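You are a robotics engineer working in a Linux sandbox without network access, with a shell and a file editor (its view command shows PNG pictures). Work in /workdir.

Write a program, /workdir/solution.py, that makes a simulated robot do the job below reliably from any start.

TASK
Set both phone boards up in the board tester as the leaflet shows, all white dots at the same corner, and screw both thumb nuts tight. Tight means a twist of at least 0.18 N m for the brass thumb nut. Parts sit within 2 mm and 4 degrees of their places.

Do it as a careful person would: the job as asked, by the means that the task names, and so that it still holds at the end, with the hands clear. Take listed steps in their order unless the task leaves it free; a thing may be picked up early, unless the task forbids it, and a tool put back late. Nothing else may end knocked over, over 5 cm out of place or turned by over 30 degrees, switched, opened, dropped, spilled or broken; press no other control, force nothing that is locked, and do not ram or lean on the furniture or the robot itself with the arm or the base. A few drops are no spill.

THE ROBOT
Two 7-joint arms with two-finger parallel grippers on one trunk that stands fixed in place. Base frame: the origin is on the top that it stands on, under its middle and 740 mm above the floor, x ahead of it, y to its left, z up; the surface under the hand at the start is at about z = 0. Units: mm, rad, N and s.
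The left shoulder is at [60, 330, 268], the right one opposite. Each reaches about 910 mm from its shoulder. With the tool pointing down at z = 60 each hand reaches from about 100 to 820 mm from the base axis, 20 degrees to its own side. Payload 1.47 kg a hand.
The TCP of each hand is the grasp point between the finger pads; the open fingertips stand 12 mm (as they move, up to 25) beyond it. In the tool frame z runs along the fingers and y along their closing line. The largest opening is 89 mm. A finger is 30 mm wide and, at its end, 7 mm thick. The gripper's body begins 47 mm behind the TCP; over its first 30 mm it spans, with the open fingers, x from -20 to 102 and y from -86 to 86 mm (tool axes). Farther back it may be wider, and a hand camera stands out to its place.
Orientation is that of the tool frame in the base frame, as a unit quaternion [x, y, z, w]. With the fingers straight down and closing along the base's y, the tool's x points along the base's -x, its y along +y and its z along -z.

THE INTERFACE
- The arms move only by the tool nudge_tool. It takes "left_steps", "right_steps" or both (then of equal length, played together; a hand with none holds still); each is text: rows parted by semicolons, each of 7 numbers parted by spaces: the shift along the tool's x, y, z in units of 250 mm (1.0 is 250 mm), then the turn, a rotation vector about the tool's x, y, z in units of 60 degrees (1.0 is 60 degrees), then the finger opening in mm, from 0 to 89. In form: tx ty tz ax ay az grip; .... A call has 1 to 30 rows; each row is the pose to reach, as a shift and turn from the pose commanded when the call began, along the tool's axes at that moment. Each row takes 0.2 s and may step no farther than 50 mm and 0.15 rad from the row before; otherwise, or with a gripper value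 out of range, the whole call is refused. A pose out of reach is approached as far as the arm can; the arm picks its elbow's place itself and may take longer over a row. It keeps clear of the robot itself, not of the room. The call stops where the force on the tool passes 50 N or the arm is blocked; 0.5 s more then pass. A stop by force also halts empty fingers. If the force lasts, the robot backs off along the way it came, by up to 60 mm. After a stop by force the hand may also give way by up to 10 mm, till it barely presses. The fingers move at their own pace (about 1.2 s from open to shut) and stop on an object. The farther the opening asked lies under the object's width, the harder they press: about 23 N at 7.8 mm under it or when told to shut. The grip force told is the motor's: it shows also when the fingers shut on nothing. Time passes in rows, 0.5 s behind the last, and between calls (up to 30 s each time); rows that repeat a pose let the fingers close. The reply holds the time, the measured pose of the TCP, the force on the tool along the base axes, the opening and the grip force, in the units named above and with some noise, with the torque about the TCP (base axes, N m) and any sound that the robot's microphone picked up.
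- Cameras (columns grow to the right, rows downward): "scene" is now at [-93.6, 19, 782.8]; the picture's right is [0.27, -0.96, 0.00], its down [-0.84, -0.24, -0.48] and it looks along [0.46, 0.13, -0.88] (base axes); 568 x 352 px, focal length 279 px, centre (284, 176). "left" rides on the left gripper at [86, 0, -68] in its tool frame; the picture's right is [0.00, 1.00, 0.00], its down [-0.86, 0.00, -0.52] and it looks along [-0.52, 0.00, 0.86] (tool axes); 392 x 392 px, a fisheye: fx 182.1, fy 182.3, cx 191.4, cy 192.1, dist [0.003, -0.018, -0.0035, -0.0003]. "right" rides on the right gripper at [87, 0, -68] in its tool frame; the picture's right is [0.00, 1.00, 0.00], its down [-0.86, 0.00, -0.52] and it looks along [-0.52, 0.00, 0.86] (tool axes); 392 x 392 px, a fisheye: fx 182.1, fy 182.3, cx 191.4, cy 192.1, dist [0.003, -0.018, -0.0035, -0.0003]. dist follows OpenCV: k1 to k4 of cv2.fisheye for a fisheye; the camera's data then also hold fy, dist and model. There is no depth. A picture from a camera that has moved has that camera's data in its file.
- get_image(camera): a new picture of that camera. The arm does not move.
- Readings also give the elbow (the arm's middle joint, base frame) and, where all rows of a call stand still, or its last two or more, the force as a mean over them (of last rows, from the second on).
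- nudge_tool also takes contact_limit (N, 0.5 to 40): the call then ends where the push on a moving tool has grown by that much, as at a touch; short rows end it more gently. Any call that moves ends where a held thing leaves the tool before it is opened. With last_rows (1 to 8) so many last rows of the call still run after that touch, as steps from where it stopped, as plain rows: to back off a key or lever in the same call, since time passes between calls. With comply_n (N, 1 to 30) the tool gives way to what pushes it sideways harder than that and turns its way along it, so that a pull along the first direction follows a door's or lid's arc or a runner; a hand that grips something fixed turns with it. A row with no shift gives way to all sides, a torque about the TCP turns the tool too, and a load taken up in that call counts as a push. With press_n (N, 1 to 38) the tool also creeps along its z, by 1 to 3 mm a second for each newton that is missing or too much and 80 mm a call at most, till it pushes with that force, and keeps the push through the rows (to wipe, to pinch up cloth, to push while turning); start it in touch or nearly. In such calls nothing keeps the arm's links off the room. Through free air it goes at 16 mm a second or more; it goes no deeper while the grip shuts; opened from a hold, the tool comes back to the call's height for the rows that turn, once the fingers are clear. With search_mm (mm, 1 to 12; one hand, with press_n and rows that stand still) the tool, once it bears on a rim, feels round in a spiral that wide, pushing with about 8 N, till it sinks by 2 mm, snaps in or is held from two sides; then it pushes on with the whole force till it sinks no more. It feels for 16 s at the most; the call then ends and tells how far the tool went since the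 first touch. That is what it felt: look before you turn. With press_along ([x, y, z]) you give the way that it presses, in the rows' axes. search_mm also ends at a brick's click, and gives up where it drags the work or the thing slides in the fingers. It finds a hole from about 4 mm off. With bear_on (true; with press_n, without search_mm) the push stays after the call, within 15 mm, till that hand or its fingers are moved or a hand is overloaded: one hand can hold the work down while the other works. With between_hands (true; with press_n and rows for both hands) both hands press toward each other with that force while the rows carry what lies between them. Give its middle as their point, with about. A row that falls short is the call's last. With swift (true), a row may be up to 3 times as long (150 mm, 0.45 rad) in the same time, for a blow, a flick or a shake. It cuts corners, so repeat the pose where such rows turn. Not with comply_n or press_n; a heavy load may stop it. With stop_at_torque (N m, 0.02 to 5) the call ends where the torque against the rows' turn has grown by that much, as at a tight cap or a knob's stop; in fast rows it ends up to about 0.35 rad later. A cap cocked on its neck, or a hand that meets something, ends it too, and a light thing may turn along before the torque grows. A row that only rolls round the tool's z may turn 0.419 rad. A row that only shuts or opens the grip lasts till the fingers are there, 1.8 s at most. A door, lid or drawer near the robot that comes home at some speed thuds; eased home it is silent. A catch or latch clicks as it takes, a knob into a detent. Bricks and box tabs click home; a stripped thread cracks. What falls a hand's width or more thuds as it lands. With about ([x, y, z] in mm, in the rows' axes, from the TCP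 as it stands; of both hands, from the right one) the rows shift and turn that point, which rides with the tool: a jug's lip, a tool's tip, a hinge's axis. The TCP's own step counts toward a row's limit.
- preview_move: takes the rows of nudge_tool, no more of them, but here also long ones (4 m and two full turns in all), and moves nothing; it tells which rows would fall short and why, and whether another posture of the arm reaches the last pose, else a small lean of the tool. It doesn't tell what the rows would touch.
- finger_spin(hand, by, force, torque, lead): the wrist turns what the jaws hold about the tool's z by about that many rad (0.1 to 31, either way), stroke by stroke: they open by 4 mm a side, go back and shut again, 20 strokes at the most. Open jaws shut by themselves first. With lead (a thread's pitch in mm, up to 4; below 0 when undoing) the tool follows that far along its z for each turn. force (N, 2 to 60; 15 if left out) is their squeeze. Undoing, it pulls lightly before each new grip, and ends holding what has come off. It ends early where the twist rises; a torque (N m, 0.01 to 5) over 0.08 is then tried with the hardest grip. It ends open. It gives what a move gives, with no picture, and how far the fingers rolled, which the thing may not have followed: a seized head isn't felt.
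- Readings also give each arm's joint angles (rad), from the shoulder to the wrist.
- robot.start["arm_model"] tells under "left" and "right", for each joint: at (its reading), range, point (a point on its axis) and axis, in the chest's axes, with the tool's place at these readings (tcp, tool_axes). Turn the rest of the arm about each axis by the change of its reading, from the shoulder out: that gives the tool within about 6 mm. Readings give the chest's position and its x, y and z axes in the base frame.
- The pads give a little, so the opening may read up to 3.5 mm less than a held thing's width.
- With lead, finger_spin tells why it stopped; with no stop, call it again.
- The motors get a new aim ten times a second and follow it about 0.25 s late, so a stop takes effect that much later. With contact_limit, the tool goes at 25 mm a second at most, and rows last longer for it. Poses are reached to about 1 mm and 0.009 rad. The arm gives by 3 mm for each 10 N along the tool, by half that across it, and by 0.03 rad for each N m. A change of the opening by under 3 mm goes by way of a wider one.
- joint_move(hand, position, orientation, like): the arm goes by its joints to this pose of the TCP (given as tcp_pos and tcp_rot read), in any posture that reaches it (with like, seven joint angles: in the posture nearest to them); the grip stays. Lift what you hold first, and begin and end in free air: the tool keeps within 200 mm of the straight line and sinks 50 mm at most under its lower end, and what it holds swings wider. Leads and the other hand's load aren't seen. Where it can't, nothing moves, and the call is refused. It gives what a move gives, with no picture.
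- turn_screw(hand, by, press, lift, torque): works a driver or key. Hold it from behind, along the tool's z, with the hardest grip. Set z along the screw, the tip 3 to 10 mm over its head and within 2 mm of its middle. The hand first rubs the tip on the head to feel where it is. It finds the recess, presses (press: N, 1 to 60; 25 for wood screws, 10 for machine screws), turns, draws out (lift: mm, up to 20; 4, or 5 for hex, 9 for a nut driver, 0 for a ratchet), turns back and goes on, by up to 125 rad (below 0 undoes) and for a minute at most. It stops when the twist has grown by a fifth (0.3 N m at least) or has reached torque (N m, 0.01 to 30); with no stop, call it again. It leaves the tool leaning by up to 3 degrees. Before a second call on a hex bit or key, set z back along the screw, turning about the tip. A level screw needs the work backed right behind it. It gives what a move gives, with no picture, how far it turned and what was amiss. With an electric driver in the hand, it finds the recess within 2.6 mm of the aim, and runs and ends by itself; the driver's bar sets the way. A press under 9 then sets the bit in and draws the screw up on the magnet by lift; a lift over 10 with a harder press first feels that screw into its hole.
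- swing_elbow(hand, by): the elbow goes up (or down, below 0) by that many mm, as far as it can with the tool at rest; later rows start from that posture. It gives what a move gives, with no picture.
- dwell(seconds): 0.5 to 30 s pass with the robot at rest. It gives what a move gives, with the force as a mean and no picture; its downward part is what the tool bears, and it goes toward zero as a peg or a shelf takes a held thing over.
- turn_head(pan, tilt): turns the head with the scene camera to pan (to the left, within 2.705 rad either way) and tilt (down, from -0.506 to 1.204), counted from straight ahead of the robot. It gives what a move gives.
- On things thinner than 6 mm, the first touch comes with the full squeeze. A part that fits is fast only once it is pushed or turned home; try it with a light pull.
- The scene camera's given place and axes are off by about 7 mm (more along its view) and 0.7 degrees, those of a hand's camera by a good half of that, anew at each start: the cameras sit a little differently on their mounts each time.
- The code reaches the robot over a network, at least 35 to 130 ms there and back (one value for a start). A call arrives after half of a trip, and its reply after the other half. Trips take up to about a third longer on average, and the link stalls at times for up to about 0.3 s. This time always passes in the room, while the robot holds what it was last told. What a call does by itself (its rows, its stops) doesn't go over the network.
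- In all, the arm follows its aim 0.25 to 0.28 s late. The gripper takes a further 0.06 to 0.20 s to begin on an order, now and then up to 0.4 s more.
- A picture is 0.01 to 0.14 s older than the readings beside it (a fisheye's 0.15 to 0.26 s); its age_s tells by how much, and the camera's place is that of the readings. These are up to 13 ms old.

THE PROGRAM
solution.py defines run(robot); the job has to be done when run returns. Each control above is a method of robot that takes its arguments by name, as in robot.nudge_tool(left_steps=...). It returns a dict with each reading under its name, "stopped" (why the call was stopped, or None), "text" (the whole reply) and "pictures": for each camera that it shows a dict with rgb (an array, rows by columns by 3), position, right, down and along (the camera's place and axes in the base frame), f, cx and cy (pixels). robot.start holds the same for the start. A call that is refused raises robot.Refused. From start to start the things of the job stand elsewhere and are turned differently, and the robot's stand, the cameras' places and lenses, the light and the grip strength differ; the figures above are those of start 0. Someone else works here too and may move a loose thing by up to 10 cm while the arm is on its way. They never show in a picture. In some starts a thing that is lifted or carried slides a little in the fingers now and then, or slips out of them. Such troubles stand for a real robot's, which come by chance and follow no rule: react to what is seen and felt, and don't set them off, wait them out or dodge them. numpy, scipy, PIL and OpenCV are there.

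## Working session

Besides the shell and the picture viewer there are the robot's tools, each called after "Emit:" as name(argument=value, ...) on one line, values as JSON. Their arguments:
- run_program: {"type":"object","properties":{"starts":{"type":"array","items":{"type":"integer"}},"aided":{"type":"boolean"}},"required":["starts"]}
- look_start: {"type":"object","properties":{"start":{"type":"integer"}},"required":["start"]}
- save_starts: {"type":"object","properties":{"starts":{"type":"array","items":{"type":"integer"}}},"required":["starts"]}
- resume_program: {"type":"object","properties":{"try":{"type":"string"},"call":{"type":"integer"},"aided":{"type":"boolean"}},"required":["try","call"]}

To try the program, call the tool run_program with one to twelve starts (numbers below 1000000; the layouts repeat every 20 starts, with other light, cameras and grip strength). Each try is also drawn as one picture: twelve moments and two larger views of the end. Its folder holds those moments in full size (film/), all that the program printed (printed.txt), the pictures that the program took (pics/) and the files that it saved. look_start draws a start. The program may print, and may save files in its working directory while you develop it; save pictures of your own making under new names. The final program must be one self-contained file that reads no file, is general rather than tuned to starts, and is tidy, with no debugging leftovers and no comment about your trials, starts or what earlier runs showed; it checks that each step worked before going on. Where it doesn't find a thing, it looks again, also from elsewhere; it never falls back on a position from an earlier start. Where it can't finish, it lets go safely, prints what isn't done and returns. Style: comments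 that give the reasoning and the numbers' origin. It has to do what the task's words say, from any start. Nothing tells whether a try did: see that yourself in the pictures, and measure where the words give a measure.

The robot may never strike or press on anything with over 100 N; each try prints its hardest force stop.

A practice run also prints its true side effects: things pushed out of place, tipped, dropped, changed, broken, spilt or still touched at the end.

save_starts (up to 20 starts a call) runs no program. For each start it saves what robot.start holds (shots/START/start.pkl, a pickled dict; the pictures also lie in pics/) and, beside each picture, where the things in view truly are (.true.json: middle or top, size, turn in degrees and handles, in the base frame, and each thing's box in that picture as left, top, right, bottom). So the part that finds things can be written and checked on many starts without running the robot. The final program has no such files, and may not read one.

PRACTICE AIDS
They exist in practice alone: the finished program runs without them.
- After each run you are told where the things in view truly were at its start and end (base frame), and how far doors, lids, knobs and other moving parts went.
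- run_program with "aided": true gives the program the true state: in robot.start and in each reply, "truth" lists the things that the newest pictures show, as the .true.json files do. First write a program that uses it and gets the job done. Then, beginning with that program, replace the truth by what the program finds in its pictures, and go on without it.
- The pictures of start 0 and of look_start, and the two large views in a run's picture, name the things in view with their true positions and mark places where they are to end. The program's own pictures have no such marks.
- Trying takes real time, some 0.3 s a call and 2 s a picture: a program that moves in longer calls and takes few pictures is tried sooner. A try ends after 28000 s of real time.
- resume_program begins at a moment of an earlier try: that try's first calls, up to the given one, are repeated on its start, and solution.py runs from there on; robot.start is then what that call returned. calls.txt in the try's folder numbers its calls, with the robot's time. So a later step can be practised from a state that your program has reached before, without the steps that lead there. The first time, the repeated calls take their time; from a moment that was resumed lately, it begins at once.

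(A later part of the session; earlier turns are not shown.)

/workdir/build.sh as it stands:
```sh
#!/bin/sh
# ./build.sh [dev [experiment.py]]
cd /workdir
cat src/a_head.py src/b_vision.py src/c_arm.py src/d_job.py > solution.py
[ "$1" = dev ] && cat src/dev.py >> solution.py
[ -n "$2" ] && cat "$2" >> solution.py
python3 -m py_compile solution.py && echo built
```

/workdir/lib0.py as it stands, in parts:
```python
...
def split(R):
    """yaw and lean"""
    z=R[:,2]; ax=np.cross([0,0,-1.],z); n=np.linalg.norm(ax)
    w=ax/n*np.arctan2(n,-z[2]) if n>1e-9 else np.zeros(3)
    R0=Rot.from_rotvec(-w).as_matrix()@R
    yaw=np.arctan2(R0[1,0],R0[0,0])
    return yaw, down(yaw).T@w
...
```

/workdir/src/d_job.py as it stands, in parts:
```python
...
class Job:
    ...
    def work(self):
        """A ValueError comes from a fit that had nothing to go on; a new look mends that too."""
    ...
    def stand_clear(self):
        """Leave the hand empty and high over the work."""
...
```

```bash
cd /workdir; cat src/b_vision.py
```

```text
# ---------------------------------------------------------------------------- pictures
# Pictures are balanced so that the table mat has this colour; grey things then come out
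# neutral whatever the light and the camera's cast.
MAT = np.array([107.5, 152.4, 127.5])
# Per colour: share of red, share of green, spread of those, range of brightness (mat = 1).
COLOURS = {
    "mat": (0.277, 0.393, 0.022, 0.3, 2.0),
    "wood": (0.425, 0.338, 0.026, 0.3, 2.5),
    "grey": (0.333, 0.333, 0.025, 0.8, 9.0),
    "black": (0.325, 0.328, 0.030, 0.2, 0.85),
    "orange": (0.560, 0.310, 0.045, 0.4, 2.5),
    "red": (0.690, 0.170, 0.075, 0.3, 2.5),
    "blue": (0.190, 0.270, 0.070, 0.3, 2.0),
    "green": (0.260, 0.440, 0.050, 0.25, 1.4),
    "bare green": (0.215, 0.462, 0.040, 0.25, 0.9),
    "copper": (0.450, 0.310, 0.035, 0.7, 3.0),
    "brass": (0.500, 0.390, 0.050, 0.15, 3.0),
}


def likeness(image, colour):
    """From 0 to 1: how much each pixel of a balanced image looks like that colour."""
    red, green, spread, darkest, brightest = COLOURS[colour]
    total = image.sum(-1) + 1e-3
    off = np.hypot(image[..., 0] / total - red, image[..., 1] / total - green) / spread
    bright = total / MAT.sum()
    gate = np.clip(np.minimum(bright / darkest - 1, 1 - bright / brightest) * 5 + 0.5, 0, 1)
    return (gate / (1 + (off / 1.5) ** 4)).astype(np.float32)


def balanced(rgb):
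    """The white gripper body, always at the picture's foot, gives a first balance that is
    good enough to pick out the mat; the mat then sets colour and brightness."""
    image = rgb.astype(np.float32)
    rows, columns = image.shape[:2]
    body = image[int(0.86 * rows):int(0.94 * rows), int(0.4 * columns):int(0.6 * columns)]
    rough = image / np.median(body.reshape(-1, 3), axis=0)
    red, green, blue = np.moveaxis(rough, -1, 0)
    mat = (green > 1.2 * red) & (green > 1.07 * blue) & (green < 1.4 * blue) & (green > 0.25)
    if mat.sum() < 500:
        return (rough * 225).astype(np.float32)
    return (image / np.median(image[mat], axis=0) * MAT).astype(np.float32)


def camera_pose(picture):
    axes = np.array([picture["right"], picture["down"], picture["along"]]).T
    return pose(picture["position"], Rotation.from_matrix(axes).as_rotvec())


class View:
    """A hand camera's picture with what is needed to measure in it."""

    def __init__(self, picture, mount, correction, opening):
        self.lens = picture
        self.image = balanced(picture["rgb"])
        self.given = camera_pose(picture)
        self.tool = self.given @ inv(mount)
        self.opening = opening
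        self.correct(correction)

    def correct(self, correction):
        """Set the camera's true pose, and mask what the hand itself hides."""
        self.camera = self.given @ correction
        rows, columns = self.image.shape[:2]
        v, u = np.mgrid[:rows, :columns]
        # The image circle ends 195 px from the centre, the gripper's body begins 115 px
        # below it.
        u, v = (u - self.lens["cx"]) / self.lens["f"], (v - self.lens["cy"]) / self.lens["f"]
        self.free = ((np.hypot(u, v) < 1.02) & (v < 0.6)).astype(np.uint8)
        for side in (1, -1):
            self.hide(apply(self.tool, finger_corners(self.opening, side)))

    def hide(self, corners):
        hull = cv2.convexHull(np.round(self.project(corners)).astype(np.int32))
        cv2.fillConvexPoly(self.free, hull, 0)
        cv2.polylines(self.free, [hull], True, 0, 4)

    def project(self, points, camera=None):
        """Pixels of points in the base frame, by OpenCV's fisheye model."""
        camera = self.camera if camera is None else camera
        local = (points - camera[:3, 3]) @ camera[:3, :3]
        radius = np.hypot(local[..., 0], local[..., 1]) + 1e-9
        angle = np.minimum(np.arctan2(radius, local[..., 2]), 1.5)
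        bent = angle * np.polyval([*self.lens["dist"][::-1], 1], angle ** 2) / radius
        return np.stack([self.lens["cx"] + self.lens["f"] * bent * local[..., 0],
                         self.lens["cy"] + self.lens["fy"] * bent * local[..., 1]], -1)

    def shows(self, pixels):
        return map_coordinates(self.free, [pixels[..., 1], pixels[..., 0]], order=0) > 0

    def colours(self, pixels):
        where = [pixels[..., 1], pixels[..., 0]]
        return np.stack([map_coordinates(self.image[..., c], where, order=1, mode="nearest")
                         for c in range(3)], -1)

    def plan(self, area, z, grain, frame=pose()):
        """A frame's plane at height z as a map (rows along y, columns along x): each cell's
        place, its colour, and whether the picture shows it."""
        x, y = np.meshgrid(np.arange(area[0], area[1], grain), np.arange(area[2], area[3], grain))
        places = apply(frame, np.stack([x, y, np.full(x.shape, float(z))], -1))
        pixels = self.project(places).astype(np.float32)
        image = cv2.remap(self.image, pixels, None, cv2.INTER_LINEAR)
        return places, image, cv2.remap(self.free, pixels, None, cv2.INTER_NEAREST) > 0


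# ---------------------------------------------------------------------------- finding

def stencil(polygon, yaw, reach, grain):
    """A turned polygon as a mask of 2 * reach + 1 cells a side."""
    mask = np.zeros((2 * reach + 1, 2 * reach + 1), np.uint8)
    corners = (polygon @ level((0, 0, 0), yaw)[:2, :2].T / grain + reach) * 16
    cv2.fillPoly(mask, [np.round(corners).astype(np.int32)], 1, shift=4)
    return mask


def mean_under(field, mask):
    return cv2.filter2D(field, -1, mask.astype(np.float32) / max(mask.sum(), 1),
                        borderType=cv2.BORDER_CONSTANT)


def template_score(fields, shape, yaw, grain):
    """For each cell, how well the shape fits there at this yaw: the share of its face in the
    right colours, less that of a border (3 to 9 mm out, clear of the blur) in them."""
    reach = int((norm(shape.outline, axis=1).max() + 13) / grain) + 1
    face = stencil(shape.outline, yaw, reach, grain)
    away = cv2.distanceTransform(1 - face, cv2.DIST_L2, 3) * grain
    border = (away > 3) & (away <= 9)
    regions = {}
    for colour, polygon in shape.patches:
        patch = stencil(polygon, yaw, reach, grain)
        face = face * (1 - patch)
        if colour:
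            regions[colour] = regions.get(colour, 0) | patch
    regions[shape.colour] = face
    shares = [mean_under(fields[colour], mask).clip(0) for colour, mask in regions.items()]
    # The ground may well share one colour with a board, but not all of them.
    spill = np.min([mean_under(fields[colour], border) for colour in regions], axis=0)
    return np.prod(shares, axis=0) ** (1 / min(len(shares), 2)) - len(shares) * spill


def colour_fields(shape, image, seen):
    """The likeness of a map to each of the shape's colours. The mat is kept out of the signal
    board's green. What is hidden counts a little: a part may lie half behind a finger."""
    names = {shape.colour} | {colour for colour, _ in shape.patches if colour}
    other = 1 - likeness(image, "mat")
    return {name: np.where(seen, likeness(image, name) * other, np.float32(0.3)) for name in names}


def colour_score(view, shape, where):
    """The template's score at just this pose."""
    _, image, seen = view.plan((-100, 101, -100, 101), shape.top, 2.0, where)
    return template_score(colour_fields(shape, image, seen), shape, 0, 2.0)[50, 50]


def spot(view, shape, area, z, allowed):
    """Search a view for a shape whose top lies near height z. Returns (score, pose) for the
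    best few places; allowed(places) tells where the shape may be."""
    grain = 2.0 if area[1] - area[0] < 300 or shape.width < 30 else 3.0
    places, image, seen = view.plan(area, z, grain)
    fields = colour_fields(shape, image, seen)
    length = norm(shape.outline, axis=1).max()
    step = rad(4 if length > 50 else 7.5)
    yaws = [0.0] if shape is NUT else np.arange(0, np.pi if length > 50 else 2 * np.pi, step)
    best, best_yaw = np.zeros(seen.shape), np.zeros(seen.shape)
    for yaw in yaws:
        score = template_score(fields, shape, yaw, grain)
        best_yaw[score > best] = yaw
        best = np.maximum(best, score)
    best *= allowed(places) & seen
    found = []
    while len(found) < 4 and best.max() > 0.1:
        cell = np.unravel_index(np.argmax(best), best.shape)
        found.append((float(best[cell]), level(places[cell] - shape.top * UP, best_yaw[cell])))
        best[norm(places - places[cell], axis=2) < 1.5 * length] = 0
    return found


def dot_contrast(view, shape, where):
    """How much brighter the dot's place is than its surround (0 if hidden). The base's bare
    metal may shine as bright as its dot, so there the lettering on the dot's side counts too."""
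    def brightness(points):
        pixels = view.project(apply(where, [(x, y, shape.top) for x, y in points]))
        return view.colours(pixels).min(-1).mean() if view.shows(pixels).all() else np.nan

    pairs = [(disc(*shape.dot, 5.2, 8), disc(*shape.dot, 1.5, 8))]
    if shape is BASE:
        pairs.append([[(x, y) for x in range(-35, 36, 2) for y in rows]
                      for rows in ([-37], [-32, -41.5])])
    return np.nansum([1 - brightness(dark) / (brightness(light) + 1e-3) for dark, light in pairs])


def find_leaflet(view):
    """(score, pose) of the middle of the leaflet's foot, x pointing into the leaflet: a
    straight edge with mat before it, paper behind it and mat again past its ends."""
    grain = 4.0
    places, image, seen = view.plan((300, 800, -500, 750), 0, grain)
    mat, paper = likeness(image, "mat") * seen, likeness(image, "grey") * seen
    reach = int((LEAFLET_HALF + 60) / grain)
    best = (0.0, None)
    for yaw in rad(np.arange(-24, 25, 1.5)):
        def mean(field, *limits):
            return mean_under(field, stencil(box(*limits), yaw, reach, grain))
        half = LEAFLET_HALF
        score = (mean(paper, 2, 16, -half, half) - mean(paper, -16, -2, -half, half)
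                 - mean(mat, 2, 100, -half, half)
                 - 0.25 * mean(paper, 2, 16, half, half + 40)
                 - 0.25 * mean(paper, 2, 16, -half - 40, -half))
        cell = np.unravel_index(np.argmax(score), score.shape)
        if score[cell] > best[0]:
            best = (float(score[cell]), level(places[cell], yaw))
    return best


# ---------------------------------------------------------------------------- measuring

def find_edges(view, shape, where, reach):
    """Look for each of the shape's edges within reach pixels of where it is expected.
    Returns the model points that should show, where each was seen, the direction in which
    that tells something, and whether a clear edge was there."""
    points, depth = shape.edges[:, :3], shape.edges[:, 5]
    normals = np.c_[shape.edges[:, 3:5], np.zeros(len(points))]
    eye = apply(inv(where), view.camera[:3, 3]) - points
    side = depth * (eye * normals).sum(1) / eye[:, 2]   # the side face's width as seen
    usable = (side < 0.4) | (side > 5)      # a narrow glimpse of it blurs into the edge
    pixels = view.project(apply(where, points))
    along = view.project(apply(where, points + 0.1 * np.cross(UP, normals))) - pixels
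    across = along[:, ::-1] * (1, -1) / (norm(along, axis=1)[:, None] + 1e-9)
    offsets = np.arange(-reach - 2, reach + 2.01, 0.25)
    lines = pixels[:, None] + across[:, None] * offsets[:, None]
    usable &= view.shows(pixels)
    colours = view.colours(lines)
    slope = norm(gaussian_filter1d(colours, 2.0, axis=1, order=1), axis=2) * 4 * view.shows(lines)
    peak = np.zeros(slope.shape, bool)
    peak[:, 1:-1] = (slope[:, 1:-1] >= slope[:, :-2]) & (slope[:, 1:-1] > slope[:, 2:])
    merit = slope * peak * np.exp(-0.5 * (offsets / reach) ** 2) * (np.abs(offsets) <= reach)
    # A neighbour's edge may be the stronger one; it lacks the shape's colour 2 px to one side.
    own = likeness(colours, shape.colour)
    own = np.maximum(np.roll(own, 8, axis=1), np.roll(own, -8, axis=1))
    best = np.clip(np.argmax(merit * (0.3 + own), axis=1), 1, len(offsets) - 2)
    before, top, after = (slope[np.arange(len(best)), best + k] for k in (-1, 0, 1))
    offset = offsets[best] + 0.125 * (before - after) / np.minimum(before - 2 * top + after, -1e-6)
    clear = merit.max(1) > 7    # the pictures' grain gives slopes of about 3 a pixel
    seen = pixels + across * np.clip(offset, -reach, reach)[:, None]
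    return points[usable], seen[usable], across[usable], clear[usable]


@dataclass
class Fit:
    where: np.ndarray
    quality: float          # share of the expected edge points seen within 0.7 px
    count: int              # number of those points
    correction: np.ndarray  # further correction of the camera's pose

    @property
    def good(self):
        return self.quality > 0.6 and self.count > 20


# How far a fit may leave its starting pose, as standard deviations of x, y, z and the turns.
FLAT = (30, 30, 0.01, 1e-4, 1e-4, 0.5)
ANY_HEIGHT = (30, 30, 10, 1e-4, 1e-4, 0.5)
ANY_POSE = (30, 30, 10, 0.2, 0.2, 0.5)
UNMOVED = (2, 2, 2, 1e-4, 1e-4, 0.03)   # keeps a thing from sliding along edges with hidden ends
# The camera sees a held thing at 45 degrees and cannot well tell its height from its x. Only
# its weight pulls on it, so what has changed since the grasp is put down to its height.
JUST_TAKEN = (3, 1, 1, 0.01, 0.005, 0.01)
IN_HAND = (1e-3, 0.5, 5, 1e-4, 0.002, 1e-4)
# The task puts the hand cameras' mounting error at a good half of 7 mm and 0.7 degrees.
MOUNT_SPREAD = (4, 4, 4, 0.01, 0.01, 0.01)


def fit_edges(views, shape, start, spread, reaches=(4, 2.5, 1.5, 1.5), calibrate=False):
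    """Move the shape (and, to calibrate, the camera on its mount) till its edges lie on
    those in the views."""
    spread = np.array([*spread, *(MOUNT_SPREAD if calibrate else ())], float)
    if shape.name == NUT.name:
        spread[5] = 1e-4    # a round thing's turn does not show
    cameras = [view.camera for view in views]

    def unpack(x):
        x = x * spread
        return start @ pose(x[:3], x[3:6]), pose(x[6:9], x[9:]) if calibrate else np.eye(4)

    def misses(x):
        where, correction = unpack(x)
        return np.concatenate([
            ((view.project(apply(where, points), camera @ correction) - seen) * across).sum(1)
            for view, camera, (points, seen, across, _) in zip(views, cameras, edges)])

    x = np.zeros(len(spread))
    for reach in reaches:
        where, correction = unpack(x)
        edges = []
        for view, camera in zip(views, cameras):
            view.camera = camera @ correction
            edges.append(find_edges(view, shape, where, reach))
            view.camera = camera
        clear = np.concatenate([item[3] for item in edges])
        if clear.sum() < 8:
            return Fit(start, 0.0, 0, np.eye(4))
        # Neighbouring points err alike, so the prior counts as if a point were good to 0.6 px.
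        x = least_squares(lambda x: np.r_[misses(x)[clear], 0.6 * x], x, x_scale="jac",
                          loss="cauchy", f_scale=reach / 3.5, max_nfev=15).x
    hits = clear & (np.abs(misses(x)) < 0.7)
    where, correction = unpack(x)
    return Fit(where, float(hits.mean()), int(hits.sum()), correction)


def best_fit(views, shape, starts, spread):
    return max((fit_edges(views, shape, start, spread, (4, 2.5, 1.5)) for start in starts),
               key=lambda fit: fit.quality * (fit.count > 20))


def camera_shift(views, shape, near):
    """A first guess at how far the camera sits from its given place, and the pose of a thing
    that lies on the mat: each view has the thing displaced by just that much."""
    x, y, z = near[:3, 3]
    places = []
    for view in views:
        found = spot(view, shape, (x - 130, x + 130, y - 130, y + 130), z + shape.top,
                     lambda _: True)
        rough = level((found[0][1] if found else near)[:3, 3], yaw_of(near))
        starts = [rough @ pose(step) for step in np.vstack([np.eye(3), -np.eye(3)]) * 4]
        places.append(best_fit([view], shape, starts, ANY_HEIGHT).where[:3, 3])
    terms = np.vstack([np.c_[np.eye(3, 2), -view.camera[:3, :3]] for view in views])
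    best = least_squares(lambda guess: terms @ guess - np.concatenate(places), [x, y, 0, 0, 0],
                         loss="soft_l1").x
    return pose(best[2:]), level((*best[:2], 0), yaw_of(near))


def turned_to_dot(views, shape, fit, spread):
    """The fit or its half turn, whichever has the dot in its place. A dot stands out by 0.3
    at least, and a bare corner by under 0.05."""
    if not shape.dot:
        return fit
    options = (fit.where, fit.where @ level((0, 0, 0), np.pi))
    contrasts = [dot_contrast(views[0], shape, option) for option in options]
    if max(contrasts) - max(min(contrasts), 0) < 0.15:
        return Fit(fit.where, 0.0, 0, np.eye(4))
    return fit_edges(views, shape, options[np.argmax(contrasts)], spread, (2, 1.5))


def measure(views, shape, rough):
    """The best fit near a rough pose: lying flat if that fits, else leaning on something."""
    starts = [level(apply(rough, (x, 0, 0)), yaw_of(rough)) for x in (0, -3, 3)]
    flat = turned_to_dot(views, shape, best_fit(views, shape, starts, ANY_HEIGHT), ANY_HEIGHT)
    if flat.quality > 0.93 or shape is BASE:
        return flat
    starts = [flat.where @ pose(turn=(x, y, 0)) for x in (-0.25, 0, 0.25) for y in (-0.2, 0, 0.2)]
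    leaning = best_fit(views, shape, [rough, *starts], ANY_POSE)
    leaning = turned_to_dot(views, shape, leaning, ANY_POSE)
    return leaning if leaning.quality > flat.quality + 0.05 else flat


def believable(view, shape, fit):
    """Edges fit by chance here and there, but not with the right colours between them (true
    fits score 0.38 and more, false ones under 0.2), nor at a height where things can lie."""
    return (fit.good and -25 < fit.where[2, 3] < 70 and tilt_of(fit.where) < rad(65)
            and colour_score(view, shape, fit.where) > 0.3)


def nut_patch(view, near):
    """The pixels round a nut near this point, with how surely each shows brass and how
    surely the bore. Lit or shaded, brass has a blue share under 0.16; wood has 0.25."""
    share = view.image / (view.image.sum(-1, keepdims=True) + 1e-3)
    brass = np.clip((0.23 - share[..., 2]) / 0.07, 0, 1) * (share[..., 1] > 0.34) * view.free
    size = 15 * view.lens["f"] / norm(view.camera[:3, 3] - near)
    bright = view.image.mean(-1)
    kernel = cv2.getStructuringElement(cv2.MORPH_ELLIPSE, (int(0.6 * size) | 1,) * 2)
    dip = 1 - bright / (cv2.morphologyEx(bright, cv2.MORPH_CLOSE, kernel) + 1)
    grid = np.mgrid[:brass.shape[0], :brass.shape[1]][::-1].reshape(2, -1).T
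    middle = view.project(near)
    for _ in range(4):      # slide onto the middle of the brass
        close = grid[norm(grid - middle, axis=1) < 1.2 * size]
        weight = brass[close[:, 1], close[:, 0]] + 1e-6
        middle = weight @ close / weight.sum() if len(close) else middle
    pixels = grid[(norm(grid - middle, axis=1) < 1.3 * size) & (grid.sum(1) % 2 == 0)]
    pixels = pixels[view.shows(pixels)]
    brass, dip = (field[pixels[:, 1], pixels[:, 0]] for field in (brass, dip))
    return middle, pixels, brass, brass * np.clip(3 * dip - 0.4, 0, 1)


def fit_nut(views, near):
    """A nut's pose however it lies, from its silhouette and its bore in a few views.
    Returns the pose and the mean squared misfit."""
    ways = disc(0, 0, 1, 24)
    rim = np.c_[ways, np.zeros(24)]
    head = np.vstack([rim * NUT_RADIUS + z * UP for z in (HUB_HEIGHT, NUT_HEIGHT)])
    hub = np.vstack([rim * HUB_RADIUS + z * UP for z in (0, HUB_HEIGHT)])
    patches = [nut_patch(view, near) for view in views]
    if min(len(patch[1]) for patch in patches) < 50:
        return level(near, 0), 1.0
    centre = least_squares(lambda point: np.concatenate(
        [view.project(point) - patch[0] for view, patch in zip(views, patches)]), near).x
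    reaches = [patch[1] @ ways.T for patch in patches]

    def placed(x, axis):
        return (pose(centre + x[:3], turn_between(UP, axis)) @ pose(turn=(*x[3:], 0))
                @ pose(-9.7 * UP))     # the middle of its bulk is 9.7 above its foot

    def misfit(x, axis):
        where = placed(x, axis)
        rows = []
        for view, reach, (_, _, brass, dark) in zip(views, reaches, patches):
            def inside(points):
                limits = (view.project(apply(where, points)) @ ways.T).max(0)
                return 0.5 - 0.5 * np.tanh((reach - limits).max(1))
            from_above = apply(inv(where), view.camera[:3, 3])[2] > HEAD_MIDDLE
            rows += [np.maximum(inside(head), inside(hub)) - brass,
                     inside(rim * BORE_RADIUS + NUT_HEIGHT * from_above * UP) - dark]
        return np.concatenate(rows)

    axes = [-UP] + [np.array([*(way * np.sin(tilt)), np.cos(tilt)])
                    for tilt in rad((30, 60, 90, 120)) for way in disc(0, 0, 1, 12)]
    axes.sort(key=lambda axis: norm(misfit(np.zeros(5), axis)))
    results = [(least_squares(misfit, np.zeros(5), args=(axis,), x_scale=(1, 1, 1, 0.1, 0.1),
                              max_nfev=15), axis) for axis in [UP] + axes[:5]]
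    best, axis = min(results, key=lambda item: item[0].cost)
    return placed(best.x, axis), float(np.mean(best.fun ** 2))
```

```bash
cd /workdir; cat src/dev.py; cat tmp/e30.py; cat tmp/e32.py; cat tmp/ed.py; cat tmp/s2.sh
```

```text
# ---- dev hooks
import pickle, time, os, traceback
np.set_printoptions(precision=2, suppress=True, linewidth=170)
DEV = dict(n=0, truth={}, t=0.0, t0=time.time(), robot=None)
def desc(T): return '[%.2f %.2f %.2f] yaw %.2f tilt %.1f' % (*T[:3, 3], np.degrees(yaw_of(T)), np.degrees(tilt_of(T)))
def tdesc(T):
    y, l = yaw_and_lean(T)
    return '[%.1f %.1f %.1f] yaw %.1f lean %s' % (*T[:3, 3], np.degrees(y), np.degrees(l[:2]).round(1))
def log(*a): print('%6.1f' % DEV['t'], *a, flush=True)
class Spy:
    def __init__(s, r): s.r = r; s.start = r.start; s.Refused = r.Refused; s.calls = 0
    def __getattr__(s, name):
        f = getattr(s.r, name)
        def g(**kw):
            rep = f(**kw); s.calls += 1
            DEV['t'] = rep.get('t', DEV['t'])
            if name == 'get_image' and rep.get('truth'): DEV['truth'] = rep['truth']
            if name == 'swing_elbow':
                h = kw['hand']; log('#%d' % s.calls, 'ELBOW', rep[h + '_elbow'], rep[h + '_tcp_pos'], rep[h + '_joint angles'], rep['stopped'])
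            elif name in ('finger_spin', 'joint_move'):
                log('#%d' % s.calls, name, kw, '\n      ' + ' | '.join(l for l in rep['text'].split('\n') if not l.startswith(('chest', 'head', 'right' if kw['hand'] == 'left' else 'left'))))
            elif name == 'nudge_tool':
                extra = [l for l in rep['text'].split('\n') if not l.startswith(('chest', 'head', 'right', 'left', 't:', 'stops so far'))]
                if extra and not (len(extra) == 1 and 'changed by as much' in extra[0]): log('#%d' % s.calls, 'TEXT', extra)
            elif name == 'preview_move' and 'every row' not in rep['text']:
                log('   preview:', rep['text'][:230].replace('\n', ' '))
            return rep
        return g
_look = Arm.look
def look(self):
    v = _look(self); DEV['n'] += 1; v.n = DEV['n']
    pickle.dump(dict(pic=v.lens, mount=self.mount, correction=self.correction, gap=self.gap, truth=DEV['truth']), open('v_%03d.pkl' % v.n, 'wb'))
    log('#%d' % self.robot.calls, 'look', v.n, self.side, tdesc(v.tool), 'j7 %.0f' % np.degrees(self.reading('joint angles')[6]), 'elbow z %.0f' % self.reading('elbow')[2], 'WOUND' if self.wound else '')
    return v
Arm.look = look
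_feel = Arm.feel
def feel(self, end, *a, **k):
    start = self.tool; r = _feel(self, end, *a, **k)
    log('#%d' % self.robot.calls, '  feel from', start[:3, 3] - end[:3, 3], 'TOUCH' if r else 'free', 'miss', self.tool[:3, 3] - end[:3, 3], 'rot', np.degrees(turn_of(self.tool @ inv(end))), 'z %.1f' % self.tool[2, 3], 'F', self.reading('wrist_force'), 'gap', self.gap)
    return r
Arm.feel = feel
_approach = Arm.approach
def approach(self, end, over=0.0, **k):
    c = self.robot.calls; _approach(self, end, over, **k); end = shifted(end, over * UP)
    log('#%d' % self.robot.calls, '  approach in %d calls' % (self.robot.calls - c), 'miss', self.tool[:3, 3] - end[:3, 3], 'rot', np.degrees(turn_of(self.tool @ inv(end))))
Arm.approach = approach
_grip = Arm.grip
def grip(self, o):
    _grip(self, o); log('  grip %.1f' % o, 'gap', self.gap, 'force', self.reading('finger_force'), 'F', self.reading('wrist_force'), 'z %.1f' % self.tool[2, 3])
Arm.grip = grip
def truth_of(shape, near):
    c = [t for t in DEV['truth'] or [] if shape.name in t['name']]
    if not c: return ''
    t = min(c, key=lambda t: norm(np.array(t['centre'][:2]) - near[:2, 3]))
    return 'TRUE %s yaw %s tilt %s z %s' % (t['centre'][:2], t['yaw'], t['tilt'], t['foot_top_z'])
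_depth = [0]
def logged(name):
    f = globals()[name]
    def g(*a, **k):
        _depth[0] += 1
        try: r = f(*a, **k)
        finally: _depth[0] -= 1
        if _depth[0] == 0:
            sh = a[1] if isinstance(a[1], Shape) else NUT
            if isinstance(r, Fit):
                log('  ', name, sh.name + ('(u)' if sh in (*UNDERSIDE.values(), NUT_ON_HEAD) else ''), desc(r.where), 'q %.2f n %d' % (r.quality, r.count), truth_of(sh, r.where), ('corr %s %s' % (r.correction[:3, 3], np.degrees(turn_of(r.correction)))) if k.get('calibrate') else '')
            elif name == 'spot':
                log('  ', name, sh.name, ['%.2f %s' % (sc, w[:2, 3]) for sc, w in r])
            elif name == 'fit_nut':
                log('  ', name, desc(r[0]), 'axis', r[0][:3, 2], 'misfit %.4f' % r[1], truth_of(NUT, r[0]))
        return r
    globals()[name] = g
for _n in ('fit_edges', 'measure', 'spot', 'fit_nut', 'measure_held'):
    if _n in globals(): logged(_n)
_press = Arm.press
def press(self, search=0):
    s = self.tool; _press(self, search); log('#%d' % self.robot.calls, '  press', search, 'went', self.tool[:3, 3] - s[:3, 3], 'F', self.reading('wrist_force'))
Arm.press = press
_settle = Arm.settle
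def settle(self, end, *a):
    c = self.robot.calls; _settle(self, end, *a)
    log('  settle in %d calls' % (self.robot.calls - c), 'miss', self.tool[:3, 3] - end[:3, 3])
Arm.settle = settle
def _wrap_load(name):
    f = getattr(Load, name)
    def g(self, view):
        h = self.held; r = f(self, view); T = view.tool @ self.held
        if name == 'follow': log('SLIDE', self.shape.name, desc(inv(h) @ self.held), 'q %.2f' % r.quality)
        log('  ', name, 'held says', desc(T), 'bias', (self.seen[:3, 3] - self.held[:3, 3]), truth_of(self.shape, T)); return r
    setattr(Load, name, g)
_wrap_load('note'); _wrap_load('follow')
_inspect = Job.inspect
_best_fit = best_fit
def best_fit(view, shape, starts, spread):
    _depth[0] += 1; f = _best_fit(view, shape, starts, spread); _depth[0] -= 1
    if _depth[0] == 0: log('   best_fit', shape.name, desc(f.where), 'q %.2f' % f.quality)
    return f
def inspect(self, shape):
    view, stack = _inspect(self, shape); seat = stack @ pose(shape.seat * UP)
    if shape is not NUT:
        _depth[0] += 1; f = fit_edges([view], shape, seat, FLAT if shape in BOARDS else ANY_HEIGHT); _depth[0] -= 1
        log('OFF', shape.name, desc(inv(seat) @ f.where), 'q %.2f' % f.quality, 'dot %.2f' % dot_contrast(view, shape, f.where) if shape.dot else '', truth_of(shape, seat))
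    return view, stack
Job.inspect = inspect
def traced(name):
    f = getattr(Job, name)
    def g(self, *a, **k):
        log('>>', name, *[x.name if isinstance(x, Shape) else x if np.ndim(x) == 0 and not isinstance(x, (View, list, Arm)) else '' for x in a if not isinstance(x, list)])
        r = f(self, *a, **k)
        if name in ('press_home', 'sits', 'fetch_nut'): log('<<', name, r)
        if name == 'inspect_nut': log('<< nut height %.2f' % r[0], truth_of(NUT, r[1]))
        return r
    setattr(Job, name, g)
for _n in ('survey', 'calibrate', 'take', 'put_back', 'hand_over', 'second_look', 'recover', 'press_home', 'sits', 'fetch_nut', 'put_nut', 'inspect_nut', 'reach_for_nut'): traced(_n)
_setback = Setback.__init__
def setback(self, *a): _setback(self, *a); log('SETBACK', *a)
Setback.__init__ = setback
_run = run
def run(robot):
    spy = Spy(robot)
    try: (experiment if 'experiment' in globals() else _run)(spy)
    except Exception: print(traceback.format_exc())
    log('END real %.0f s, calls %d, looks %d' % (time.time() - DEV['t0'], spy.calls, DEV['n']))
    print((' ' * 399 + '.') * 7)

def experiment(robot):
    """Boards are let go off their seats on purpose, to try the coaxing."""
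    job = Job(robot)
    rng = np.random.default_rng(int(abs(robot.start['left_tcp_pos'][0]) * 10))
    aim = Job.aim
    def off_aim(self, place):
        if self.load.shape in BOARDS:
            dy = rng.choice([-1, 1]) * rng.uniform(1.3, 3.0)
            dx = rng.choice([0, 0, -1, 1]) * rng.uniform(1.3, 3.0)
            dyaw = rng.choice([0, 0, -1, 1]) * rad(rng.uniform(2, 5))
            log('OFFSET on purpose', dx, dy, np.degrees(dyaw))
            place = place @ level((dx, dy, 0), dyaw)
        return aim(self, place)
    Job.aim = off_aim
    step = Job.step
    def short(self):
        if self.stacked == 4:
            self.turns = []
        else:
            step(self)
    Job.step = short
    traced('square_up')
    try:
        job.work()
    finally:
        job.stand_clear()

def experiment(robot):
    s = robot.start
    print(s['text'][:1500])
    arm = Arm.__new__(Arm)
    arm.robot, arm.side, arm.sign, arm.reply, arm.opening = robot, 'left', 1, s, OPEN
    arm.shoulder = np.array([60., 330.])
    for yaw in (-84, 96):
        end = tool_pose((300, 206, 100), rad(yaw))
        up = at_height(end, arm.tool[2, 3])
        rows = line(arm.tool, up, stride=150, swing=0.6) + line(up, end, stride=150, swing=0.6)
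        print(yaw, robot.r.preview_move(**arm.rows(rows))['text'][:600])
    rep = robot.get_image(camera='left')
    print([(t['name'], t['centre'], t['yaw']) for t in rep.get('truth', [])])
def edit(path, pairs):
    s=open(path).read()
    for a,b in pairs:
        assert s.count(a)==1,(path,s.count(a),a)
        s=s.replace(a,b)
    open(path,'w').write(s)
def between(path,a,b):
    s=open(path).read(); i=s.index(a); return s[i:s.index(b,i)]
#!/bin/sh
# troubles only
for d in runs/$1*; do echo "== $d"; grep -E "SETBACK|END|Traceback|Error|Not finished|Both boards|Trying again: (no loose|the .* was not found)|>> (survey|put_back|hand_over)|<< press_home False|joint_move|SLIDE.* -?[1-9][0-9]*\.[0-9]+\] " $d/printed.txt | sed -E 's/\{.hand.: //; s/stopped in row.*\): //; s/; the commanded.*//' | cut -c1-${2:-120}; done
```

```bash
cd /workdir; ./build.sh; cat runs/033_start102/printed.txt | head -40; ls runs/033_start102; ls runs/033_start102/pics | wc -l; head -5 runs/033_start102/calls.txt; cat runs/033_start119/printed.txt | head -50
```

```text
built
Trying again: the left arm stopped: stopped in row 9 (left hand): the held thing left the tool; the commanded pose is now the measured one
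Trying again: the signal board was not found within reach
Trying again: the left arm stopped: stopped in row 16 (left hand): the held thing left the tool; the commanded pose is now the measured one
Trying again: the other hand did not get hold of the signal board
Trying again: the signal board lay upside down
Trying again: the thumb nut slipped out of the fingers
Trying again: the thumb nut slipped out of the fingers
Trying again: the thumb nut is not in the hand as it should be
Both boards are set up in the tester and both thumb nuts are tight.
calls.txt
film
film.png
pics
printed.txt
solution.py
212
1 1.7 s preview_move
2 1.8 s preview_move
3 5.6 s nudge_tool
4 5.7 s preview_move
5 5.8 s preview_move
Trying again: the left arm stopped: stopped in row 9 (left hand): the held thing left the tool; the commanded pose is now the measured one
Trying again: the fingers met something on the way to the pin plate
Trying again: the fingers met something on the way to the pin plate
Trying again: the fingers met something on the way to the pin plate
Trying again: the fingers met something on the way to the pin plate
Trying again: the fingers met something on the way to the pin plate
Trying again: the tester was not found
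Trying again: the tester was not found
Not finished, as too many attempts failed, the last as the tester was not found. Not done: the pin plate is not in place; the logic board is not in place; the pressure plate is not in place; 2 of the thumb nuts may not be tight.
```

View /workdir/runs/033_start102/film.png

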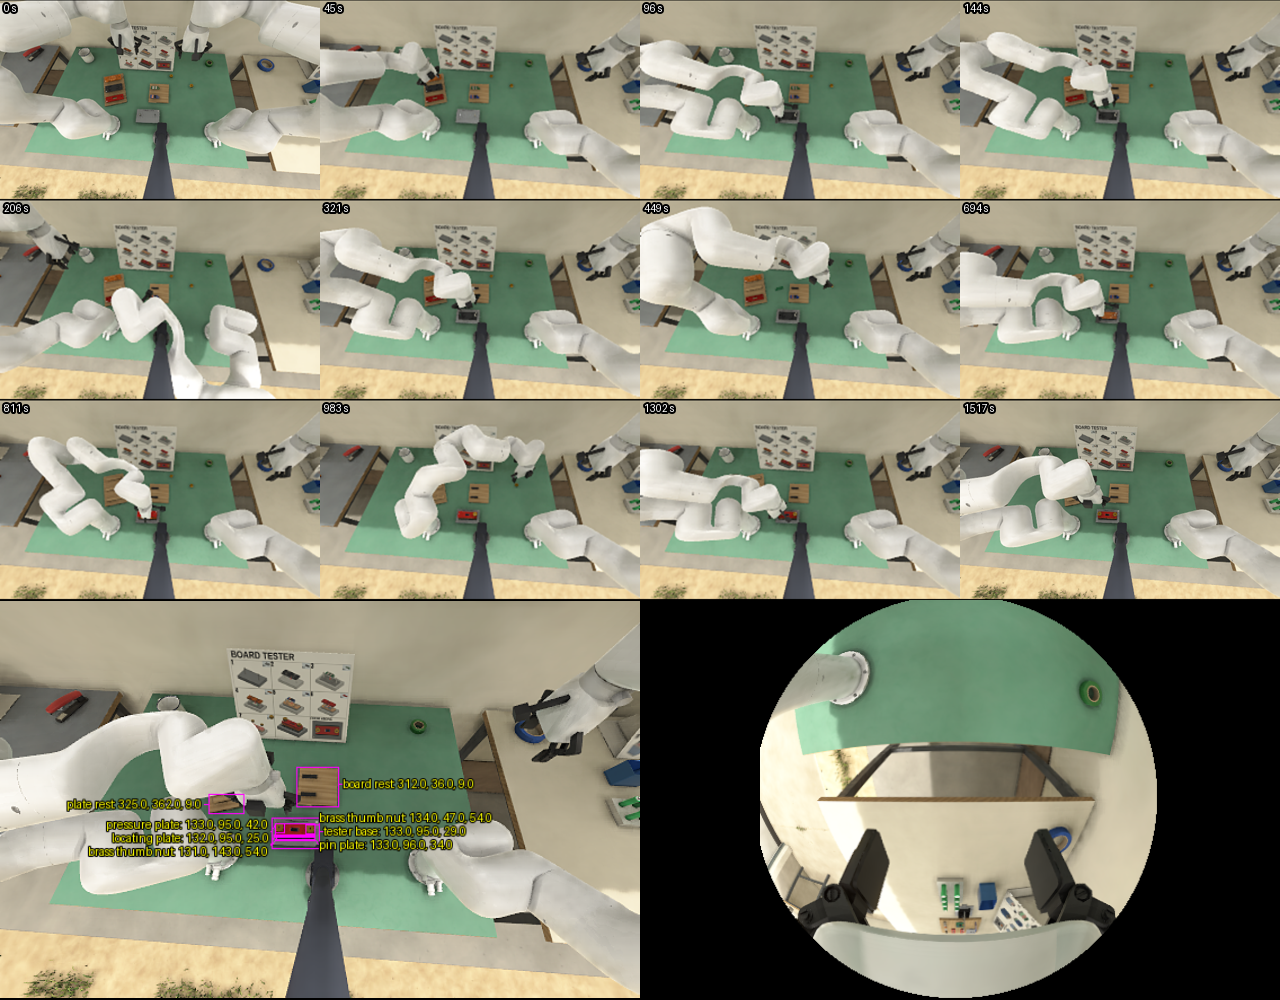

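```bash
cd /workdir; grep -n -v -E "preview_move|nudge_tool" runs/033_start102/calls.txt | awk '{printf "%s ", $0; if (NR%4==0) print ""}' | head -60; ls runs/033_start102/pics | head -120 | tr '\n' ' '
```

```text
9:9 14.5 s get_image 14:14 17.9 s get_image 19:19 24.4 s get_image 20:20 25.3 s swing_elbow 
25:25 30.4 s get_image 33:33 37.6 s get_image 34:34 39.3 s swing_elbow 43:43 47.9 s get_image 
59:59 63.4 s get_image 65:65 73.5 s get_image 83:83 93.0 s get_image 92:92 104.5 s get_image 
108:108 120.4 s get_image 122:122 135.9 s get_image 123:123 137.8 s swing_elbow 141:141 144.5 s get_image 
149:149 154.6 s get_image 150:150 157.1 s swing_elbow 157:157 162.8 s get_image 163:163 171.6 s get_image 
168:168 175.2 s get_image 173:173 179.8 s get_image 178:178 183.7 s get_image 179:179 194.8 s swing_elbow 
192:192 205.9 s get_image 193:193 207.5 s swing_elbow 198:198 210.4 s get_image 203:203 215.7 s get_image 
208:208 220.8 s get_image 218:218 235.4 s get_image 223:223 249.1 s joint_move 231:231 255.1 s get_image 
236:236 261.8 s get_image 241:241 265.4 s get_image 246:246 269.9 s get_image 251:251 273.9 s get_image 
252:252 287.7 s swing_elbow 264:264 301.6 s get_image 276:276 317.7 s get_image 287:287 330.4 s get_image 
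288:288 333.3 s swing_elbow 294:294 335.5 s get_image 304:304 349.2 s get_image 311:311 361.0 s swing_elbow 
321:321 365.8 s get_image 328:328 370.7 s get_image 334:334 374.3 s get_image 346:346 389.8 s get_image 
377:377 435.5 s get_image 383:383 453.5 s get_image 388:388 457.1 s get_image 393:393 461.6 s get_image 
398:398 465.4 s get_image 406:406 481.4 s get_image 412:412 485.2 s get_image 424:424 500.8 s get_image 
468:468 562.3 s get_image 488:488 582.1 s get_image 494:494 591.8 s get_image 513:513 607.8 s get_image 
530:530 626.7 s get_image 539:539 635.8 s get_image 556:556 652.5 s get_image 562:562 662.8 s get_image 
581:581 682.2 s get_image 590:590 701.8 s get_image 610:610 721.7 s get_image 616:616 731.4 s get_image 
639:639 750.4 s get_image 656:656 768.2 s get_image 657:657 770.0 s swing_elbow 666:666 778.5 s get_image 
681:681 793.9 s get_image 687:687 804.2 s get_image 700:700 820.2 s swing_elbow 706:706 822.9 s get_image 
711:711 827.5 s get_image 716:716 830.4 s get_image 730:730 849.2 s get_image 738:738 859.0 s get_image 
747:747 933.8 s finger_spin 756:756 944.7 s get_image 759:759 946.6 s get_image 764:764 951.2 s get_image 
769:769 954.0 s get_image 783:783 969.9 s get_image 791:791 977.6 s get_image 796:796 980.2 s get_image 
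801:801 983.0 s get_image 802:802 984.4 s swing_elbow 822:822 1004.6 s get_image 826:826 1010.3 s swing_elbow 
831:831 1013.0 s get_image 836:836 1015.8 s get_image 837:837 1017.2 s swing_elbow 852:852 1032.9 s get_image 
854:854 1035.6 s swing_elbow 860:860 1041.4 s get_image 871:871 1058.4 s swing_elbow 876:876 1061.2 s get_image 
881:881 1063.9 s get_image 882:882 1065.3 s swing_elbow 896:896 1080.9 s get_image 898:898 1084.0 s swing_elbow 
913:913 1103.5 s get_image 918:918 1105.8 s get_image 923:923 1108.5 s get_image 937:937 1123.6 s get_image 
944:944 1130.4 s get_image 953:953 1204.8 s finger_spin 963:963 1218.8 s get_image 966:966 1220.9 s get_image 
977:977 1301.6 s finger_spin 986:986 1310.8 s get_image 989:989 1312.8 s get_image 996:996 1316.7 s get_image 
999:999 1318.8 s get_image 1012:1012 1395.5 s finger_spin 1021:1021 1407.6 s get_image 1024:1024 1409.8 s get_image 
1033:1033 1470.3 s finger_spin 1042:1042 1479.8 s get_image 1045:1045 1481.9 s get_image 1052:1052 1485.9 s get_image 
1055:1055 1487.8 s get_image 1063:1063 1506.6 s finger_spin 1071:1071 1512.0 s get_image 1074:1074 1513.9 s get_image 
000_left.json 000_left.png 000_right.json 000_right.png 000_scene.json 000_scene.png 011_left.json 011_left.png 016_left.json 016_left.png 022_left.json 022_left.png 029_left.json 029_left.png 038_left.json 038_left.png 049_left.json 049_left.png 068_left.json 068_left.png 075_left.json 075_left.png 096_left.json 096_left.png 1000_left.json 1000_left.png 1020_left.json 1020_left.png 1023_left.json 1023_left.png 1044_left.json 1044_left.png 1047_left.json 1047_left.png 1054_left.json 1054_left.png 1057_left.json 1057_left.png 107_left.json 107_left.png 1080_left.json 1080_left.png 1083_left.json 1083_left.png 1102_left.json 1102_left.png 1105_left.json 1105_left.png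 1112_left.json 1112_left.png 1115_left.json 1115_left.png 1131_left.json 1131_left.png 1134_left.json 1134_left.png 125_left.json 125_left.png 141_left.json 141_left.png 161_left.json 161_left.png 170_left.json 170_left.png 179_left.json 179_left.png 186_left.json 186_left.png 191_left.json 191_left.png 197_left.json 197_left.png 202_left.json 202_left.png 218_right.json 218_right.png 224_right.json 224_right.png 229_right.json 229_right.png 235_right.json 235_right.png 246_right.json 246_right.png 260_left.json 260_left.png 266_left.json 266_left.png 271_left.json 271_left.png 276_left.json 276_left.png 282_left.json 282_left.png 296_right.json 296_right.png 309_left.json 309_left.png 321_left.json 321_left.png 328_left.json 328_left.png 339_left.json 339_left.png 357_left.json 357_left.png 364_left.json 364_left.png 370_left.json 370_left.png 383_left.json 383_left.png 416_left.json 416_left.png 423_left.json 423_left.png 428_left.json 428_left.png 433_left.json 433_left.png 
```

```bash
cd /workdir; cat > tmp/e33.py <<'EOF'

def experiment(robot):
    """Stops once the signal board is in."""
    job = Job(robot)
    step = Job.step
    def short(self):
        if self.stacked == 2:
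            self.turns = []
        else:
            step(self)
    Job.step = short
    try:
        job.work()
    finally:
        job.stand_clear()
EOF
./build.sh dev tmp/e33.py
```

```text
built
```

Emit:
run_program(starts=[102], aided=true)

```text
start 102: the program ran to its end; ended at 171 s after 151 calls; force stops 0; side effects: none; picture: runs/036_start102/film.png
truly, at the start (base frame, mm): tester base middle [133.0, 95.0, 29.0], turned 92.0 degrees; locating plate middle [325.0, 362.0, 22.0], turned -73.0 degrees; signal board middle [348.0, 65.0, 19.0], turned -89.0 degrees; pin plate middle [406.0, 387.0, 22.0], turned -73.0 degrees; logic board middle [276.0, 63.0, 19.0], turned -89.0 degrees; pressure plate middle [244.0, 336.0, 21.0], turned -73.0 degrees; brass thumb nut middle [388.0, -199.0, 8.0], turned 35.0 degrees; brass thumb nut middle [463.0, -48.0, 8.0], turned -25.0 degrees; board tester leaflet middle [609.0, 150.0, 133.0], turned -90.0 degrees; plate rest middle [325.0, 362.0, 9.0], turned -73.0 degrees; board rest middle [312.0, 36.0, 9.0], turned -89.0 degrees; insulating tape middle [610.0, -350.0, 10.0], turned -90.0 degrees
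truly, at the end (base frame, mm): tester base middle [133.0, 95.0, 29.0], turned 92.0 degrees; locating plate middle [133.0, 95.0, 25.0], turned 91.0 degrees; signal board middle [133.0, 95.0, 28.0], turned 92.0 degrees; pin plate middle [406.0, 387.0, 22.0], turned -73.0 degrees; logic board middle [276.0, 63.0, 19.0], turned -89.0 degrees; pressure plate middle [244.0, 336.0, 21.0], turned -73.0 degrees; brass thumb nut middle [388.0, -199.0, 8.0], turned 35.0 degrees; brass thumb nut middle [463.0, -48.0, 8.0], turned -25.0 degrees; board rest middle [312.0, 36.0, 9.0], turned -89.0 degrees; plate rest middle [325.0, 362.0, 9.0], turned -73.0 degrees
                                                                                                  .                                                                                                                                                                                                                                                                                                                                                                                                               .                                                                                                                                                                                                                                                                                                                                                                                                               .                                                                                                                                                                                                                                                                                                                                                                                                               .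                                                                                                                                                                                                                                                                                                                                                                                                               .                                                                                                                                                                                                                                                                                                                                                                                                               .                                                                                                                                                                                                                                                                                                                                                                                                               .
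```

```bash
cd /workdir; python3 - <<'EOF'
from PIL import Image, ImageDraw
names='125_left 141_left 161_left 170_left 179_left 186_left 191_left 197_left 202_left 218_right 224_right 246_right 260_left 266_left 282_left 296_right 309_left 321_left 328_left 339_left'.split()
W=320
im=Image.new('RGB',(W*5,W*4))
for i,n in enumerate(names):
    p=Image.open(f'runs/033_start102/pics/{n}.png').convert('RGB').resize((W,W))
    ImageDraw.Draw(p).text((2,2),n,fill=(255,255,0))
    im.paste(p,(W*(i%5),W*(i//5)))
im.save('tmp/m102.png')
EOF
```

```text
(no output)
```

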